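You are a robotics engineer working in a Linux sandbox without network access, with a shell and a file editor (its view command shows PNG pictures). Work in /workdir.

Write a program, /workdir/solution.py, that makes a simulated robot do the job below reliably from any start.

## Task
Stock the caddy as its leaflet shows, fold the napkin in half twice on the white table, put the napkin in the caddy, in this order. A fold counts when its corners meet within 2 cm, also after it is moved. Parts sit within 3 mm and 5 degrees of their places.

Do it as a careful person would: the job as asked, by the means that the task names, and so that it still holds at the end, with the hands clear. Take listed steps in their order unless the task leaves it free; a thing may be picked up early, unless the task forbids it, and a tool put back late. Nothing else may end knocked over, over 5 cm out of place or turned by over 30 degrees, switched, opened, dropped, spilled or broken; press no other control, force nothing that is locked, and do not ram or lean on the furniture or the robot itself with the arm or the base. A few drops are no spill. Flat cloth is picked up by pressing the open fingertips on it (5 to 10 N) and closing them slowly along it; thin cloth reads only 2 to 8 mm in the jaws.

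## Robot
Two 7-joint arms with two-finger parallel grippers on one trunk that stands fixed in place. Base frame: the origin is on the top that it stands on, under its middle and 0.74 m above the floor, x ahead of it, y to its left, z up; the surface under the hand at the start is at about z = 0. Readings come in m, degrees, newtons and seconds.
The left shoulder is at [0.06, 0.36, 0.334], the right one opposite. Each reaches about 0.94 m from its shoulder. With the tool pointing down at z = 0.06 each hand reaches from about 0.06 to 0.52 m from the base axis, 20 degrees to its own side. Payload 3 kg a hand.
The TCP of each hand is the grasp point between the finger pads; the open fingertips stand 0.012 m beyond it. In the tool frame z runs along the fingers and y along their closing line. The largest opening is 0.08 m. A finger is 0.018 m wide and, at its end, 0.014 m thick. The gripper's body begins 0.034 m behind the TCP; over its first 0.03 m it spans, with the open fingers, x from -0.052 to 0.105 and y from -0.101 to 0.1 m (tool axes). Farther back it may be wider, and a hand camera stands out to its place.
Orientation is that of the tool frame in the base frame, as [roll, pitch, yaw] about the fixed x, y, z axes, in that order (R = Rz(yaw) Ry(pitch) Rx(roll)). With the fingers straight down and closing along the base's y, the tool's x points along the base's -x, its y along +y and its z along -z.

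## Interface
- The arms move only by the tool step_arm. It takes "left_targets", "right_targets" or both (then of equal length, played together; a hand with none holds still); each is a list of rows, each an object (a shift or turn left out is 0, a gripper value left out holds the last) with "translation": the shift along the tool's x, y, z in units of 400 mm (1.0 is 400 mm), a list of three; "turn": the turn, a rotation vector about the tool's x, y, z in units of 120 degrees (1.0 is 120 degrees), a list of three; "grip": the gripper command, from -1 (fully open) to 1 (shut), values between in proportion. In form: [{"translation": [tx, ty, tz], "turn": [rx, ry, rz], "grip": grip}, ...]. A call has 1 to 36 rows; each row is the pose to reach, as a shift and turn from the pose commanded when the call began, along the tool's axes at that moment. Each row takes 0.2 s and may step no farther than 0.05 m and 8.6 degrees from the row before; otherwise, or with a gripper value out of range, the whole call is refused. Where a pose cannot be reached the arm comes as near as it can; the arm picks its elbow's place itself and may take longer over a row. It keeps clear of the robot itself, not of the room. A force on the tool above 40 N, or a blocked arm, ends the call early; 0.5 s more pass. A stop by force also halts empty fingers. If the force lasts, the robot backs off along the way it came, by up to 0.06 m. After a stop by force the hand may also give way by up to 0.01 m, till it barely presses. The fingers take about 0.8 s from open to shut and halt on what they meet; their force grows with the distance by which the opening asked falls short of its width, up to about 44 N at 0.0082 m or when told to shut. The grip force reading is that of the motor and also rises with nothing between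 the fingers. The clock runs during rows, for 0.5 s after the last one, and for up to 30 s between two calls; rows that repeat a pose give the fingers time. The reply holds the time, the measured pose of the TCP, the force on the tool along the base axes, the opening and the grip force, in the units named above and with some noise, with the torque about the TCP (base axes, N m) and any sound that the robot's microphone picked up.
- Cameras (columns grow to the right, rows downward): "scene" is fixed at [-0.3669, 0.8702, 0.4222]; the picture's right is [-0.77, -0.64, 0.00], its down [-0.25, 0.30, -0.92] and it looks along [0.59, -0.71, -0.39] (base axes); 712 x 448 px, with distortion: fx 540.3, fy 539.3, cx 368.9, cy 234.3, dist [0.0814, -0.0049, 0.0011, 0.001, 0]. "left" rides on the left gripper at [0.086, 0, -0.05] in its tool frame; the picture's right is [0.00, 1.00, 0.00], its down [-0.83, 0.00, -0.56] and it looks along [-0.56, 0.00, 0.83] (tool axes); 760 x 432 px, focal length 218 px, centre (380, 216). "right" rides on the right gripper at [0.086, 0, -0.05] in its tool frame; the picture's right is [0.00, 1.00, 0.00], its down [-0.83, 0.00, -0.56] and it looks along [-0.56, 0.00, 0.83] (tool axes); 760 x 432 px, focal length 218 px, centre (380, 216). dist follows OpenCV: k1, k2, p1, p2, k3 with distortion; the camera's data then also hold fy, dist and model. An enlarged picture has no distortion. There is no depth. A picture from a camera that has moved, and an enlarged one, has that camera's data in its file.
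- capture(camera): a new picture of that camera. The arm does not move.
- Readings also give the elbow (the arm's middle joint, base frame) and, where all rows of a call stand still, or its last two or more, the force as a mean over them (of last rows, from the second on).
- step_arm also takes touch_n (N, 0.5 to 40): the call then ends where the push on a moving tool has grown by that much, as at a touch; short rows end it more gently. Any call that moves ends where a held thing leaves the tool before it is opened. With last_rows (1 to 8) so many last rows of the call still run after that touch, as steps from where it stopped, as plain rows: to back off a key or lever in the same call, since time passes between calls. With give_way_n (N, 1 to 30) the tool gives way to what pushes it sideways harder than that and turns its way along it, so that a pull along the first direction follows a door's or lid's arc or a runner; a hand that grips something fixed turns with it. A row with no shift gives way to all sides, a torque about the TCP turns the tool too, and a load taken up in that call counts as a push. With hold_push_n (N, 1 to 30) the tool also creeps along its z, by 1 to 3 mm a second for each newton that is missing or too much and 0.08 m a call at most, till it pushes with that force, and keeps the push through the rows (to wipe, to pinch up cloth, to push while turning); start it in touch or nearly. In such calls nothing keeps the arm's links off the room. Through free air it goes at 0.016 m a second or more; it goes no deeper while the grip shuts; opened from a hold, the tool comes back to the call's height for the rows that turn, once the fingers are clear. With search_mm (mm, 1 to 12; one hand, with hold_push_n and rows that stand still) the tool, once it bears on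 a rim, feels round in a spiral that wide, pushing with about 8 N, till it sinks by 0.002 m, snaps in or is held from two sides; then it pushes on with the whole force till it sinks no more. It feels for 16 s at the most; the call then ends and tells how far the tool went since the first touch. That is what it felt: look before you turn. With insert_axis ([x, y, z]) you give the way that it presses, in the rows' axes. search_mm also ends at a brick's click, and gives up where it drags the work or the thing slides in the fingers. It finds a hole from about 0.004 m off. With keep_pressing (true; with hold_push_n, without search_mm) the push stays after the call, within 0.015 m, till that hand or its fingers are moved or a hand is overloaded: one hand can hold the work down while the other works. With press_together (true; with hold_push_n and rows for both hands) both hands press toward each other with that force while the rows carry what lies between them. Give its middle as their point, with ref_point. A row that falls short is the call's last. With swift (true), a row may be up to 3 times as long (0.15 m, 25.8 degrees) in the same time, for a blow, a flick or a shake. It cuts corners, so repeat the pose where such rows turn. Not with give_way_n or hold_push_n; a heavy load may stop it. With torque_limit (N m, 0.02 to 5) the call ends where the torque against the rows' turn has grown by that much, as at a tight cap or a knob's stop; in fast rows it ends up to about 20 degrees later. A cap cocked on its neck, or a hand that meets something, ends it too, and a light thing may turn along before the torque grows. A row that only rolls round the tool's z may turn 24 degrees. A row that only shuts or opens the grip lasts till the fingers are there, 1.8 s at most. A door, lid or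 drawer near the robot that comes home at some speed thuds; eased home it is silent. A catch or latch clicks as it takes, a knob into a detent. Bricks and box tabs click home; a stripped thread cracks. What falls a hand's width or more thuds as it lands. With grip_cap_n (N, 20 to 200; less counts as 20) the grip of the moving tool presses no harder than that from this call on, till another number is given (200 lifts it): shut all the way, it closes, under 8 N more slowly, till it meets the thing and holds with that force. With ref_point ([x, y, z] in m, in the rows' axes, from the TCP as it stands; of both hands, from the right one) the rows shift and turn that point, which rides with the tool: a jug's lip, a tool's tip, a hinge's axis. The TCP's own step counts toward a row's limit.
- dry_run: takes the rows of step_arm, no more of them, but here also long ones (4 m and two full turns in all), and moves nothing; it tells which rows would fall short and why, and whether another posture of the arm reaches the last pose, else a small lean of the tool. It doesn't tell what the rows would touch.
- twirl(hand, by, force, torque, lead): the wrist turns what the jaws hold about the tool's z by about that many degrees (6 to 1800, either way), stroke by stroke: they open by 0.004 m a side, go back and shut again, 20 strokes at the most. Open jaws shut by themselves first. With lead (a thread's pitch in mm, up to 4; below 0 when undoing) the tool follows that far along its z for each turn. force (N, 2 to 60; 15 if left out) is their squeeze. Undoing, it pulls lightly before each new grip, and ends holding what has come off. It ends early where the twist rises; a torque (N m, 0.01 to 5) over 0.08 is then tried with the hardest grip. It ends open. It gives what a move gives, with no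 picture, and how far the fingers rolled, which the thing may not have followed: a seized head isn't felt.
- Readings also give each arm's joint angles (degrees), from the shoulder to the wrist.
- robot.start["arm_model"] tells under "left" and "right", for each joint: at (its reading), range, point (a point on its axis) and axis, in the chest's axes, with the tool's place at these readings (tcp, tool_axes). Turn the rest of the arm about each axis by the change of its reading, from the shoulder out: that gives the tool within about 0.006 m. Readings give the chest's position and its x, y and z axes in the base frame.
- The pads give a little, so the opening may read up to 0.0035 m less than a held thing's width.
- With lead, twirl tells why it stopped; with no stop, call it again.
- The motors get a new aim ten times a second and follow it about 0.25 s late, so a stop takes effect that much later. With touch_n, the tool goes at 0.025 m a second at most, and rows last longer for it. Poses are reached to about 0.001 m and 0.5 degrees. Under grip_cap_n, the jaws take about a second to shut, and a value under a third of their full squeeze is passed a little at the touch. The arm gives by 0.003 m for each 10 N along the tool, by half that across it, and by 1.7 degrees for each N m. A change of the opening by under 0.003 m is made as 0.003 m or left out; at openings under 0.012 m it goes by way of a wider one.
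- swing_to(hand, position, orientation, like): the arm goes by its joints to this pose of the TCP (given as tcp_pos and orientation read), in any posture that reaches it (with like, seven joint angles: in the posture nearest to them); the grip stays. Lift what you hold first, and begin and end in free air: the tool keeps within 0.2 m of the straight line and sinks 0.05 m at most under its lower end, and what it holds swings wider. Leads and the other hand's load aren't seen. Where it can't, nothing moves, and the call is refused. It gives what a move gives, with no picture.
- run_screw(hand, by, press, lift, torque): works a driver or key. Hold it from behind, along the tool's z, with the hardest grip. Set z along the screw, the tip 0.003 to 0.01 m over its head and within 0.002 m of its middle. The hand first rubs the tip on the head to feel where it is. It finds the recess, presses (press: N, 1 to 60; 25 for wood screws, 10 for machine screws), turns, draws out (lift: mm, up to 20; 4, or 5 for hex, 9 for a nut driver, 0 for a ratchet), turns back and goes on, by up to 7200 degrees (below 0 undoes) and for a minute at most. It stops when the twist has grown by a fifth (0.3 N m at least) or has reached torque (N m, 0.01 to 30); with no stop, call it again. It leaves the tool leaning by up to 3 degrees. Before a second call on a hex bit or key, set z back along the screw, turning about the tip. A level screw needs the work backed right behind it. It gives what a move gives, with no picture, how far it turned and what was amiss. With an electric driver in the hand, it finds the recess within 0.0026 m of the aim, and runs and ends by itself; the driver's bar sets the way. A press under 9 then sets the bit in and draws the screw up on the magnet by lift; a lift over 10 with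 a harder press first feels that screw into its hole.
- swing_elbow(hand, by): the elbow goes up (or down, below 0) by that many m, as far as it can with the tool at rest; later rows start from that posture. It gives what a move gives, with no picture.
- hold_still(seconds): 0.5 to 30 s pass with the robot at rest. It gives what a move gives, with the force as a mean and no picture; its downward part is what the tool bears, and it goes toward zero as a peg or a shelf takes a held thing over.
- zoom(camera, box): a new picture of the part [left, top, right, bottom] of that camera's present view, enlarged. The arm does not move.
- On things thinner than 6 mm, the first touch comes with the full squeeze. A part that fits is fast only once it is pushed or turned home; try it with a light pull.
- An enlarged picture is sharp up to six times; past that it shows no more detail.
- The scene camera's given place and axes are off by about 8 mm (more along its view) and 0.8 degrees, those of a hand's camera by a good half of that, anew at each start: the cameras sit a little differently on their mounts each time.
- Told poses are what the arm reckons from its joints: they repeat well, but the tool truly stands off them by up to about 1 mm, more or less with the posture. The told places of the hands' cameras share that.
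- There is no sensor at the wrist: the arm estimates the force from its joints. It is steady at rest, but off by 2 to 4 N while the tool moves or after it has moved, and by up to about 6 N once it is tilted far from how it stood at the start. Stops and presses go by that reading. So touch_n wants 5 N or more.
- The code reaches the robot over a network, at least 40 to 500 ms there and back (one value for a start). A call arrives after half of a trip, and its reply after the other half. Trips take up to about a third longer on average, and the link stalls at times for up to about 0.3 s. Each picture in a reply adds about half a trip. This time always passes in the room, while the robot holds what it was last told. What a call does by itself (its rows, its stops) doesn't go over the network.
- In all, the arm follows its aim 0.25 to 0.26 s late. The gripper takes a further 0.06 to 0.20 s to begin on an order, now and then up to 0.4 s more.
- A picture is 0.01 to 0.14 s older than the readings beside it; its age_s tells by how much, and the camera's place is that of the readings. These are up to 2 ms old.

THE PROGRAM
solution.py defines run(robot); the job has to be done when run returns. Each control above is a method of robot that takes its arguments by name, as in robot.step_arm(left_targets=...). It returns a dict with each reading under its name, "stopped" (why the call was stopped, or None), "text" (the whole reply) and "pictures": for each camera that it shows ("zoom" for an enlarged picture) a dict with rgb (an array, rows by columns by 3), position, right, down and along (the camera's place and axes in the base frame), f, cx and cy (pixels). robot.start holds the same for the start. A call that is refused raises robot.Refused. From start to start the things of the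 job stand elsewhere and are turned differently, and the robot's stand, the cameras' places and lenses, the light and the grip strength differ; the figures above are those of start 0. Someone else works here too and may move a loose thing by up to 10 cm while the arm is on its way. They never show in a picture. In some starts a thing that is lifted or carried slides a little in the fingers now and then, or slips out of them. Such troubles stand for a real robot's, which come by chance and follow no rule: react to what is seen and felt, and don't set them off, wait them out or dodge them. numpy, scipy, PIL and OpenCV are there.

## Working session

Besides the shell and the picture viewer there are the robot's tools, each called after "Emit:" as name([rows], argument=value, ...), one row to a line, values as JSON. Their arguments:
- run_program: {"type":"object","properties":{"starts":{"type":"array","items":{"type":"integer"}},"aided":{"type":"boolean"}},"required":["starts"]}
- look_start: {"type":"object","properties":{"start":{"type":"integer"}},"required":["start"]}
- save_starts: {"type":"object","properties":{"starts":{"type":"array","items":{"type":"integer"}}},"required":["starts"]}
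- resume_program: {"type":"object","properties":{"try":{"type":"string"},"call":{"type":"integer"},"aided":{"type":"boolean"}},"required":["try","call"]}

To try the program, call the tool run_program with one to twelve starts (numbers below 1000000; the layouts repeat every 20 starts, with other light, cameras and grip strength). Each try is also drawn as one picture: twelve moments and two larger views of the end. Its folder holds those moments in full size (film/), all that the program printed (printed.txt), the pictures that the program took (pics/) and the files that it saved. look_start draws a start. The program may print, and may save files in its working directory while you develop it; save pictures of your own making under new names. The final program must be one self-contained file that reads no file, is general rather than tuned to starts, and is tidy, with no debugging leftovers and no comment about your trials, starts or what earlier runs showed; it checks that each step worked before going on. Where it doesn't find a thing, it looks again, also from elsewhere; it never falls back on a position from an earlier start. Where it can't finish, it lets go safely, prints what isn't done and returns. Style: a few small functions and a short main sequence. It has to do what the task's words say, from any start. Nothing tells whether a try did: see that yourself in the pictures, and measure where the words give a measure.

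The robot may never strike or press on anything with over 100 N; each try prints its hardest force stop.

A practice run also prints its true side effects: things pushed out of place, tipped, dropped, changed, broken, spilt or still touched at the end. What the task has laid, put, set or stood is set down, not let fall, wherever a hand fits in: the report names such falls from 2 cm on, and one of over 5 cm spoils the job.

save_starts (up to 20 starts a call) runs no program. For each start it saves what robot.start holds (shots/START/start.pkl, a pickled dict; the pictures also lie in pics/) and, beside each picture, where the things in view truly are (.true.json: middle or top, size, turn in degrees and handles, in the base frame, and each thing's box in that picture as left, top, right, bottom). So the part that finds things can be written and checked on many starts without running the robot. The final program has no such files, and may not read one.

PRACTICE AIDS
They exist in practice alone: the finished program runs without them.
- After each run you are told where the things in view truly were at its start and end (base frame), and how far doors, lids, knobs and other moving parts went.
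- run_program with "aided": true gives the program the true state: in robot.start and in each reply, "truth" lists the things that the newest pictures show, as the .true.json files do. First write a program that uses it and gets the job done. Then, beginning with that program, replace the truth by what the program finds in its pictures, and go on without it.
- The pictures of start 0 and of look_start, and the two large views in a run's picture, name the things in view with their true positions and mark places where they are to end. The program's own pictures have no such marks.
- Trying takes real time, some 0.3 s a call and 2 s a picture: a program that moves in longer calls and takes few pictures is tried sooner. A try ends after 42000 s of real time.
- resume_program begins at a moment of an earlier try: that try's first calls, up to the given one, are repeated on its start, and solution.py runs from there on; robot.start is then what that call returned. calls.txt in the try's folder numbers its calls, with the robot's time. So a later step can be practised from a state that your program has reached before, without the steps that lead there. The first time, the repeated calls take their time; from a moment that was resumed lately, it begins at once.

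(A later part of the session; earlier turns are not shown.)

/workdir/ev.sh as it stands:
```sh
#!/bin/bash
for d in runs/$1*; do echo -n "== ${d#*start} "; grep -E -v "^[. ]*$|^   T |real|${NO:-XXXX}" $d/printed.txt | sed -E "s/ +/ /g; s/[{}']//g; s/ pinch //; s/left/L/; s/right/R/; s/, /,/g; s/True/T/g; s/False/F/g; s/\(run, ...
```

Emit:
run_program(starts=[12,13,14,1,4,5,8,9,10], aided=true)

```text
start 12: the program ran to its end; ended at 244 s after 160 calls; force stops 0; side effects: none; picture: runs/034_start12/film.png
truly, at the start (base frame, m): white salt shaker middle [0.402, -0.447, 0.04], turned 90.0 degrees; black pepper shaker middle [0.402, -0.52, 0.04], turned 90.0 degrees; hot sauce bottle middle [0.402, -0.593, 0.064], turned -90.0 degrees; honey pot middle [0.328, -0.56, 0.031], turned 90.0 degrees; honey pot lid middle [0.328, -0.48, 0.021], turned 90.0 degrees; steel shaker cap middle [0.254, -0.447, 0.014], turned 90.0 degrees; steel shaker cap middle [0.254, -0.52, 0.014], turned 90.0 degrees; black sauce cap middle [0.254, -0.593, 0.015], turned 90.0 degrees; napkin middle [0.411, -0.239, 0.024], its own corners [[0.364, -0.354, 0.004], [0.411, -0.261, 0.001], [0.502, -0.132, 0.001], [0.342, -0.228, 0.006]], 22% lying open; white table top [0.365, -0.085, 0.0], turned -90.0 degrees; caddy top [0.328, -0.52, 0.006], turned -90.0 degrees; leaflet middle [0.625, 0.179, 0.133], turned -93.0 degrees; wooden table caddy middle [0.357, -0.52, 0.011], turned -90.0 degrees
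truly, at the end (base frame, m): white salt shaker middle [0.477, -0.433, 0.04], turned 91.0 degrees; black pepper shaker middle [0.478, -0.491, 0.04], turned 89.0 degrees; hot sauce bottle middle [0.478, -0.549, 0.064], turned -90.0 degrees; honey pot middle [0.477, -0.607, 0.031], turned 90.0 degrees; honey pot lid middle [0.477, -0.607, 0.065], turned 90.0 degrees; steel shaker cap middle [0.477, -0.433, 0.072], turned 90.0 degrees; steel shaker cap middle [0.478, -0.491, 0.072], turned 88.0 degrees; black sauce cap middle [0.478, -0.549, 0.115], turned 90.0 degrees; napkin middle [0.497, -0.275, 0.02], its own corners [[0.517, -0.324, 0.001], [0.474, -0.264, 0.001], [0.417, -0.178, 0.005], [0.445, -0.257, 0.001]], 19% lying open; white table top [0.365, -0.085, 0.0], turned -90.0 degrees; caddy top [0.328, -0.52, 0.006], turned -90.0 degrees; wooden table caddy middle [0.357, -0.52, 0.011], turned -90.0 degrees

start 13: the program ran to its end; ended at 357 s after 216 calls; force stops 0; side effects: none; picture: runs/034_start13/film.png
truly, at the start (base frame, m): white salt shaker middle [0.402, -0.447, 0.04], turned 90.0 degrees; black pepper shaker middle [0.402, -0.52, 0.04], turned 90.0 degrees; hot sauce bottle middle [0.402, -0.593, 0.064], turned -90.0 degrees; honey pot middle [0.328, -0.56, 0.031], turned 90.0 degrees; honey pot lid middle [0.328, -0.48, 0.021], turned 90.0 degrees; steel shaker cap middle [0.254, -0.447, 0.014], turned 90.0 degrees; steel shaker cap middle [0.254, -0.52, 0.014], turned 90.0 degrees; black sauce cap middle [0.254, -0.593, 0.015], turned 90.0 degrees; napkin middle [0.411, -0.239, 0.024], its own corners [[0.364, -0.354, 0.004], [0.411, -0.261, 0.001], [0.502, -0.132, 0.001], [0.342, -0.228, 0.006]],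 22% lying open; white table top [0.365, -0.085, 0.0], turned -90.0 degrees; caddy top [0.328, -0.52, 0.006], turned -90.0 degrees; leaflet middle [0.671, 0.192, 0.133], turned -86.0 degrees; wooden table caddy middle [0.357, -0.52, 0.011], turned -90.0 degrees
truly, at the end (base frame, m): white salt shaker middle [0.478, -0.434, 0.04], turned 91.0 degrees; black pepper shaker middle [0.478, -0.491, 0.04], turned 91.0 degrees; hot sauce bottle middle [0.478, -0.549, 0.064], turned -90.0 degrees; honey pot middle [0.476, -0.607, 0.031], turned 90.0 degrees; honey pot lid middle [0.476, -0.607, 0.065], turned 90.0 degrees; steel shaker cap middle [0.478, -0.434, 0.072], turned 91.0 degrees; steel shaker cap middle [0.478, -0.491, 0.072], turned 90.0 degrees; black sauce cap middle [0.478, -0.549, 0.115], turned 90.0 degrees; napkin middle [0.474, -0.267, 0.021], its own corners [[0.516, -0.241, 0.003], [0.471, -0.246, 0.001], [0.406, -0.154, 0.005], [0.442, -0.242, 0.029]], 17% lying open; white table top [0.365, -0.085, 0.0], turned -90.0 degrees; caddy top [0.328, -0.52, 0.006], turned -90.0 degrees; wooden table caddy middle [0.357, -0.52, 0.011], turned -90.0 degrees

start 14: the program ran to its end; ended at 293 s after 187 calls; force stops 0; side effects: none; picture: runs/034_start14/film.png
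truly, at the start (base frame, m): white salt shaker middle [0.402, -0.447, 0.04], turned 90.0 degrees; black pepper shaker middle [0.402, -0.52, 0.04], turned 90.0 degrees; hot sauce bottle middle [0.402, -0.593, 0.064], turned -90.0 degrees; honey pot middle [0.328, -0.56, 0.031], turned 90.0 degrees; honey pot lid middle [0.328, -0.48, 0.021], turned 90.0 degrees; steel shaker cap middle [0.254, -0.447, 0.014], turned 90.0 degrees; steel shaker cap middle [0.254, -0.52, 0.014], turned 90.0 degrees; black sauce cap middle [0.254, -0.593, 0.015], turned 90.0 degrees; napkin middle [0.411, -0.239, 0.024], its own corners [[0.363, -0.354, 0.004], [0.411, -0.261, 0.001], [0.502, -0.132, 0.001], [0.342, -0.228, 0.006]], 22% lying open; white table top [0.365, -0.085, 0.0], turned -90.0 degrees; caddy top [0.328, -0.52, 0.006], turned -90.0 degrees; wooden table caddy middle [0.357, -0.52, 0.011], turned -90.0 degrees; leaflet middle [0.644, 0.239, 0.133], turned -94.0 degrees
truly, at the end (base frame, m): white salt shaker middle [0.478, -0.433, 0.04], turned 90.0 degrees; black pepper shaker middle [0.478, -0.491, 0.04], turned 97.0 degrees; hot sauce bottle middle [0.478, -0.549, 0.064], turned -90.0 degrees; honey pot middle [0.477, -0.608, 0.031], turned 90.0 degrees; honey pot lid middle [0.477, -0.607, 0.065], turned 90.0 degrees; steel shaker cap middle [0.478, -0.433, 0.072], turned 90.0 degrees; steel shaker cap middle [0.478, -0.491, 0.072], turned 86.0 degrees; black sauce cap middle [0.478, -0.549, 0.115], turned 90.0 degrees; napkin middle [0.479, -0.264, 0.019], its own corners [[0.511, -0.213, 0.001], [0.483, -0.233, 0.001], [0.464, -0.183, 0.006], [0.418, -0.311, 0.001]], 19% lying open; white table top [0.365, -0.085, 0.0], turned -90.0 degrees; caddy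 top [0.328, -0.52, 0.006], turned -90.0 degrees; wooden table caddy middle [0.357, -0.52, 0.011], turned -90.0 degrees

start 1: the program ran to its end; ended at 50 s after 25 calls; force stops 0; side effects: none; picture: runs/034_start1/film.png
truly, at the start (base frame, m): white salt shaker middle [0.402, -0.447, 0.04], turned 90.0 degrees; black pepper shaker middle [0.402, -0.52, 0.04], turned 90.0 degrees; hot sauce bottle middle [0.402, -0.593, 0.064], turned -90.0 degrees; honey pot middle [0.328, -0.56, 0.031], turned 90.0 degrees; honey pot lid middle [0.328, -0.48, 0.021], turned 90.0 degrees; steel shaker cap middle [0.254, -0.447, 0.014], turned 90.0 degrees; steel shaker cap middle [0.254, -0.52, 0.014], turned 90.0 degrees; black sauce cap middle [0.254, -0.593, 0.015], turned 90.0 degrees; napkin middle [0.411, -0.239, 0.024], its own corners [[0.364, -0.354, 0.004], [0.411, -0.261, 0.001], [0.502, -0.132, 0.001], [0.342, -0.228, 0.006]], 22% lying open; white table top [0.365, -0.085, 0.0], turned -90.0 degrees; caddy top [0.328, -0.52, 0.006], turned -90.0 degrees; wooden table caddy middle [0.357, -0.52, 0.011], turned -90.0 degrees; leaflet middle [0.632, 0.268, 0.133], turned -95.0 degrees
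truly, at the end (base frame, m): white salt shaker middle [0.402, -0.447, 0.04], turned 90.0 degrees; black pepper shaker middle [0.402, -0.52, 0.04], turned 90.0 degrees; hot sauce bottle middle [0.402, -0.593, 0.064], turned -90.0 degrees; honey pot middle [0.328, -0.56, 0.031], turned 90.0 degrees; honey pot lid middle [0.328, -0.48, 0.021], turned 90.0 degrees; steel shaker cap middle [0.254, -0.447, 0.014], turned 90.0 degrees; steel shaker cap middle [0.254, -0.52, 0.014], turned 90.0 degrees; black sauce cap middle [0.254, -0.593, 0.015], turned 90.0 degrees; napkin middle [0.479, -0.273, 0.021], its own corners [[0.525, -0.248, 0.001], [0.573, -0.247, 0.001], [0.443, -0.231, 0.001], [0.409, -0.251, 0.001]], 20% lying open; white table top [0.365, -0.085, 0.0], turned -90.0 degrees; caddy top [0.328, -0.52, 0.006], turned -90.0 degrees; wooden table caddy middle [0.357, -0.52, 0.011], turned -90.0 degrees

start 4: the program ran to its end; ended at 53 s after 25 calls; force stops 0; side effects: none; picture: runs/034_start4/film.png
truly, at the start (base frame, m): white salt shaker middle [0.402, -0.447, 0.04], turned 90.0 degrees; black pepper shaker middle [0.402, -0.52, 0.04], turned 90.0 degrees; hot sauce bottle middle [0.402, -0.593, 0.064], turned -90.0 degrees; honey pot middle [0.328, -0.56, 0.031], turned 90.0 degrees; honey pot lid middle [0.328, -0.48, 0.021], turned 90.0 degrees; steel shaker cap middle [0.254, -0.447, 0.014], turned 90.0 degrees; steel shaker cap middle [0.254, -0.52, 0.014], turned 90.0 degrees; black sauce cap middle [0.254, -0.593, 0.015], turned 90.0 degrees; napkin middle [0.411, -0.239, 0.024], its own corners [[0.364, -0.354, 0.004], [0.411, -0.261, 0.001], [0.502, -0.132, 0.001], [0.342, -0.228, 0.006]], 22% lying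 open; white table top [0.365, -0.085, 0.0], turned -90.0 degrees; caddy top [0.328, -0.52, 0.006], turned -90.0 degrees; wooden table caddy middle [0.357, -0.52, 0.011], turned -90.0 degrees; leaflet middle [0.649, 0.197, 0.133], turned -92.0 degrees
truly, at the end (base frame, m): white salt shaker middle [0.402, -0.447, 0.04], turned 90.0 degrees; black pepper shaker middle [0.402, -0.52, 0.04], turned 90.0 degrees; hot sauce bottle middle [0.402, -0.593, 0.064], turned -90.0 degrees; honey pot middle [0.328, -0.56, 0.031], turned 90.0 degrees; honey pot lid middle [0.328, -0.48, 0.021], turned 90.0 degrees; steel shaker cap middle [0.254, -0.447, 0.014], turned 90.0 degrees; steel shaker cap middle [0.254, -0.52, 0.014], turned 90.0 degrees; black sauce cap middle [0.254, -0.593, 0.015], turned 90.0 degrees; napkin middle [0.496, -0.269, 0.015], its own corners [[0.474, -0.267, 0.001], [0.428, -0.265, 0.018], [0.36, -0.269, 0.016], [0.527, -0.367, 0.001]], 25% lying open; white table top [0.365, -0.085, 0.0], turned -90.0 degrees; caddy top [0.328, -0.52, 0.006], turned -90.0 degrees; wooden table caddy middle [0.357, -0.52, 0.011], turned -90.0 degrees

start 5: the program ran to its end; ended at 49 s after 25 calls; force stops 0; side effects: none; picture: runs/034_start5/film.png
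truly, at the start (base frame, m): white salt shaker middle [0.402, -0.447, 0.04], turned 90.0 degrees; black pepper shaker middle [0.402, -0.52, 0.04], turned 90.0 degrees; hot sauce bottle middle [0.402, -0.593, 0.064], turned -90.0 degrees; honey pot middle [0.328, -0.56, 0.031], turned 90.0 degrees; honey pot lid middle [0.328, -0.48, 0.021], turned 90.0 degrees; steel shaker cap middle [0.254, -0.447, 0.014], turned 90.0 degrees; steel shaker cap middle [0.254, -0.52, 0.014], turned 90.0 degrees; black sauce cap middle [0.254, -0.593, 0.015], turned 90.0 degrees; napkin middle [0.411, -0.239, 0.024], its own corners [[0.364, -0.354, 0.004], [0.411, -0.261, 0.001], [0.502, -0.132, 0.001], [0.342, -0.228, 0.006]], 22% lying open; white table top [0.365, -0.085, 0.0], turned -90.0 degrees; caddy top [0.328, -0.52, 0.006], turned -90.0 degrees; wooden table caddy middle [0.357, -0.52, 0.011], turned -90.0 degrees; leaflet middle [0.651, 0.173, 0.133], turned -89.0 degrees
truly, at the end (base frame, m): white salt shaker middle [0.402, -0.447, 0.04], turned 90.0 degrees; black pepper shaker middle [0.402, -0.52, 0.04], turned 90.0 degrees; hot sauce bottle middle [0.402, -0.593, 0.064], turned -90.0 degrees; honey pot middle [0.328, -0.56, 0.031], turned 90.0 degrees; honey pot lid middle [0.328, -0.48, 0.021], turned 90.0 degrees; steel shaker cap middle [0.254, -0.447, 0.014], turned 90.0 degrees; steel shaker cap middle [0.254, -0.52, 0.014], turned 90.0 degrees; black sauce cap middle [0.254, -0.593, 0.015], turned 90.0 degrees; napkin middle [0.467, -0.265, 0.023], its own corners [[0.45, -0.281, 0.001], [0.552, -0.301, 0.002], [0.518, -0.172, 0.001], [0.411, -0.232, 0.001]], 19% lying open; white table top [0.365, -0.085, 0.0], turned -90.0 degrees; caddy top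 [0.328, -0.52, 0.006], turned -90.0 degrees; wooden table caddy middle [0.357, -0.52, 0.011], turned -90.0 degrees

start 8: the program ran to its end; ended at 57 s after 25 calls; force stops 0; side effects: none; picture: runs/034_start8/film.png
truly, at the start (base frame, m): white salt shaker middle [0.402, -0.447, 0.04], turned 90.0 degrees; black pepper shaker middle [0.402, -0.52, 0.04], turned 90.0 degrees; hot sauce bottle middle [0.402, -0.593, 0.064], turned -90.0 degrees; honey pot middle [0.328, -0.56, 0.031], turned 90.0 degrees; honey pot lid middle [0.328, -0.48, 0.021], turned 90.0 degrees; steel shaker cap middle [0.254, -0.447, 0.014], turned 90.0 degrees; black sauce cap middle [0.254, -0.593, 0.015], turned 90.0 degrees; napkin middle [0.411, -0.239, 0.024], its own corners [[0.364, -0.354, 0.004], [0.411, -0.261, 0.001], [0.502, -0.132, 0.001], [0.342, -0.228, 0.006]], 22% lying open; white table top [0.365, -0.085, 0.0], turned -90.0 degrees; caddy top [0.328, -0.52, 0.006], turned -90.0 degrees; wooden table caddy middle [0.357, -0.52, 0.011], turned -90.0 degrees; leaflet middle [0.66, 0.186, 0.133], turned -88.0 degrees
truly, at the end (base frame, m): white salt shaker middle [0.402, -0.447, 0.04], turned 90.0 degrees; black pepper shaker middle [0.402, -0.52, 0.04], turned 90.0 degrees; hot sauce bottle middle [0.402, -0.593, 0.064], turned -90.0 degrees; honey pot middle [0.328, -0.56, 0.031], turned 90.0 degrees; honey pot lid middle [0.328, -0.48, 0.021], turned 90.0 degrees; steel shaker cap middle [0.254, -0.447, 0.014], turned 90.0 degrees; steel shaker cap middle [0.254, -0.52, 0.014], turned 90.0 degrees; black sauce cap middle [0.254, -0.593, 0.015], turned 90.0 degrees; napkin middle [0.487, -0.286, 0.024], its own corners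 [[0.534, -0.244, 0.001], [0.553, -0.229, 0.001], [0.469, -0.247, 0.003], [0.456, -0.264, 0.011]], 20% lying open; white table top [0.365, -0.085, 0.0], turned -90.0 degrees; caddy top [0.328, -0.52, 0.006], turned -90.0 degrees; wooden table caddy middle [0.357, -0.52, 0.011], turned -90.0 degrees

start 9: the program ran to its end; ended at 78 s after 38 calls; force stops 0; side effects: none; picture: runs/034_start9/film.png
truly, at the start (base frame, m): white salt shaker middle [0.402, -0.447, 0.04], turned 90.0 degrees; black pepper shaker middle [0.402, -0.52, 0.04], turned 90.0 degrees; hot sauce bottle middle [0.402, -0.593, 0.064], turned -90.0 degrees; honey pot middle [0.328, -0.56, 0.031], turned 90.0 degrees; honey pot lid middle [0.328, -0.48, 0.021], turned 90.0 degrees; steel shaker cap middle [0.254, -0.447, 0.014], turned 90.0 degrees; steel shaker cap middle [0.254, -0.52, 0.014], turned 90.0 degrees; napkin middle [0.411, -0.239, 0.024], its own corners [[0.364, -0.354, 0.004], [0.411, -0.261, 0.001], [0.502, -0.132, 0.001], [0.342, -0.228, 0.006]], 22% lying open; white table top [0.365, -0.085, 0.0], turned -90.0 degrees; caddy top [0.328, -0.52, 0.006], turned -90.0 degrees; wooden table caddy middle [0.357, -0.52, 0.011], turned -90.0 degrees; leaflet middle [0.626, 0.28, 0.133], turned -89.0 degrees
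truly, at the end (base frame, m): white salt shaker middle [0.402, -0.447, 0.04], turned 90.0 degrees; black pepper shaker middle [0.402, -0.52, 0.04], turned 90.0 degrees; hot sauce bottle middle [0.402, -0.593, 0.064], turned -90.0 degrees; honey pot middle [0.328, -0.56, 0.031], turned 90.0 degrees; honey pot lid middle [0.328, -0.48, 0.021], turned 90.0 degrees; steel shaker cap middle [0.254, -0.447, 0.014], turned 90.0 degrees; steel shaker cap middle [0.254, -0.52, 0.014], turned 90.0 degrees; black sauce cap middle [0.254, -0.593, 0.015], turned 90.0 degrees; napkin middle [0.483, -0.218, 0.021], its own corners [[0.448, -0.21, 0.001], [0.466, -0.304, 0.001], [0.596, -0.231, 0.001], [0.509, -0.21, 0.001]], 20% lying open; white table top [0.365, -0.085, 0.0], turned -90.0 degrees; caddy top [0.328, -0.52, 0.006], turned -90.0 degrees; wooden table caddy middle [0.357, -0.52, 0.011], turned -90.0 degrees

start 10: the program ran to its end; ended at 53 s after 25 calls; force stops 0; side effects: none; picture: runs/034_start10/film.png
truly, at the start (base frame, m): white salt shaker middle [0.402, -0.447, 0.04], turned 90.0 degrees; black pepper shaker middle [0.402, -0.52, 0.04], turned 90.0 degrees; hot sauce bottle middle [0.402, -0.593, 0.064], turned -90.0 degrees; honey pot middle [0.328, -0.56, 0.031], turned 90.0 degrees; honey pot lid middle [0.328, -0.48, 0.021], turned 90.0 degrees; steel shaker cap middle [0.254, -0.447, 0.014], turned 90.0 degrees; steel shaker cap middle [0.254, -0.52, 0.014], turned 90.0 degrees; black sauce cap middle [0.254, -0.593, 0.015], turned 90.0 degrees; napkin middle [0.411, -0.239, 0.024], its own corners [[0.364, -0.354, 0.004], [0.411, -0.261, 0.001], [0.502, -0.132, 0.001], [0.342, -0.228, 0.006]], 22% lying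 open; white table top [0.365, -0.085, 0.0], turned -90.0 degrees; caddy top [0.328, -0.52, 0.006], turned -90.0 degrees; wooden table caddy middle [0.357, -0.52, 0.011], turned -90.0 degrees
truly, at the end (base frame, m): white salt shaker middle [0.402, -0.447, 0.04], turned 90.0 degrees; black pepper shaker middle [0.402, -0.52, 0.04], turned 90.0 degrees; hot sauce bottle middle [0.402, -0.593, 0.064], turned -90.0 degrees; honey pot middle [0.328, -0.56, 0.031], turned 90.0 degrees; honey pot lid middle [0.328, -0.48, 0.021], turned 90.0 degrees; steel shaker cap middle [0.254, -0.447, 0.014], turned 90.0 degrees; steel shaker cap middle [0.254, -0.52, 0.014], turned 90.0 degrees; black sauce cap middle [0.254, -0.593, 0.015], turned 90.0 degrees; napkin middle [0.494, -0.271, 0.019], its own corners [[0.604, -0.26, 0.001], [0.528, -0.262, 0.006], [0.543, -0.162, 0.001], [0.454, -0.273, 0.005]], 20% lying open; white table top [0.365, -0.085, 0.0], turned -90.0 degrees; caddy top [0.328, -0.52, 0.006], turned -90.0 degrees; wooden table caddy middle [0.357, -0.52, 0.011], turned -90.0 degrees
```

```bash
cd /workdir; NO='search|sighted|lowered|shaker|bottle|pot|cap |MOUNT' X=1300 ./ev.sh 034
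```

```text
== 1  A0.21;(L,[51,-68],-155,0,0.0021) 20 ;TROUBLE a move ended early: out of reach; A0.17;(L,[-62,-154],27,0,0.003) 47 ;TROUBLE a move ended early: out of reach;EXC Trouble(a move ended early: out of reach) [(main,1053),(spread,908),(let_go,805),(travel,184)];

== 10  A0.21;(L,[49,-67],-155,0,0.002) 19 ;TROUBLE a move ended early: out of reach; A0.15;(L,[-17,-126],-78,0,0.0027) 48 ;TROUBLE a move ended early: out of reach;EXC Trouble(a move ended early: out of reach) [(main,1053),(spread,908),(let_go,805),(travel,184)];

== 12  A0.21;(L,[50,-69],-155,0,0.002) 211 ;TROUBLE a move ended early: out of reach; A0.14;(L,[-32,-134],-55,0,0.0085) 240 ;TROUBLE a move ended early: out of reach;EXC Trouble(a move ended early: out of reach) [(main,1053),(spread,908),(let_go,805),(travel,184)];

== 13  A0.21;(L,[50,-65],-155,0,0.002) 324 ;TROUBLE a move ended early: out of reach; A0.15;(L,[-41,-161],-43,0,0.0081) 352 ;TROUBLE a move ended early: out of reach;EXC Trouble(a move ended early: out of reach) [(main,1053),(spread,908),(let_go,805),(travel,184)];

== 14 TROUBLE a move ended early: stopped in row 5 (R hand): the held thing L the tool; A0.23;(L,[52,-67],-150,0,0.0022) 263 ;TROUBLE a move ended early: out of reach; A0.20;(L,[-2,-89],-76,0,0.0124) 288 stopped in row 2 (left hand): the held thing left the tool; the comman;TROUBLE a move ended early: out of reach;EXC Trouble(a move ended early: out of reach) [(main,1053),(spread,908),(let_go,805),(travel,184)];

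== 4  A0.21;(L,[51,-66],-155,0,0.0023) 21 ;TROUBLE a move ended early: out of reach; A0.18;(L,[-1,-142],-60,0,0.0034) 48 ;TROUBLE a move ended early: out of reach;EXC Trouble(a move ended early: out of reach) [(main,1053),(spread,908),(let_go,805),(travel,184)];

== 5  A0.21;(L,[50,-67],-155,0,0.002) 19 ;TROUBLE a move ended early: out of reach; A0.19;(L,[-26,-149],-5,0,0.0101) 45 stopped in row 2 (left hand): the held thing left the tool; the comman;TROUBLE a move ended early: out of reach;EXC Trouble(a move ended early: out of reach) [(main,1053),(spread,908),(let_go,805),(travel,184)];

== 8  A0.21;(L,[50,-67],-155,0,0.0021) 22 ;TROUBLE a move ended early: out of reach; A0.16;(L,[-42,-158],-11,0,0.0059) 53 ;TROUBLE a move ended early: out of reach;EXC Trouble(a move ended early: out of reach) [(main,1053),(spread,908),(let_go,805),(travel,184)];

== 9  A0.21;(L,[52,-66],-154,0,0.0018) 20 ;TROUBLE a move ended early: out of reach; A0.17;(L,[76,-173],-134,0,0.0024) 46 ;TROUBLE a move ended early: out of reach; A0.18;(L,[68,-173],23,0,0.0026) 73 ;TROUBLE a move ended early: out of reach;EXC Trouble(a move ended early: out of reach) [(main,1053),(spread,908),(let_go,805),(travel,184)];
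```

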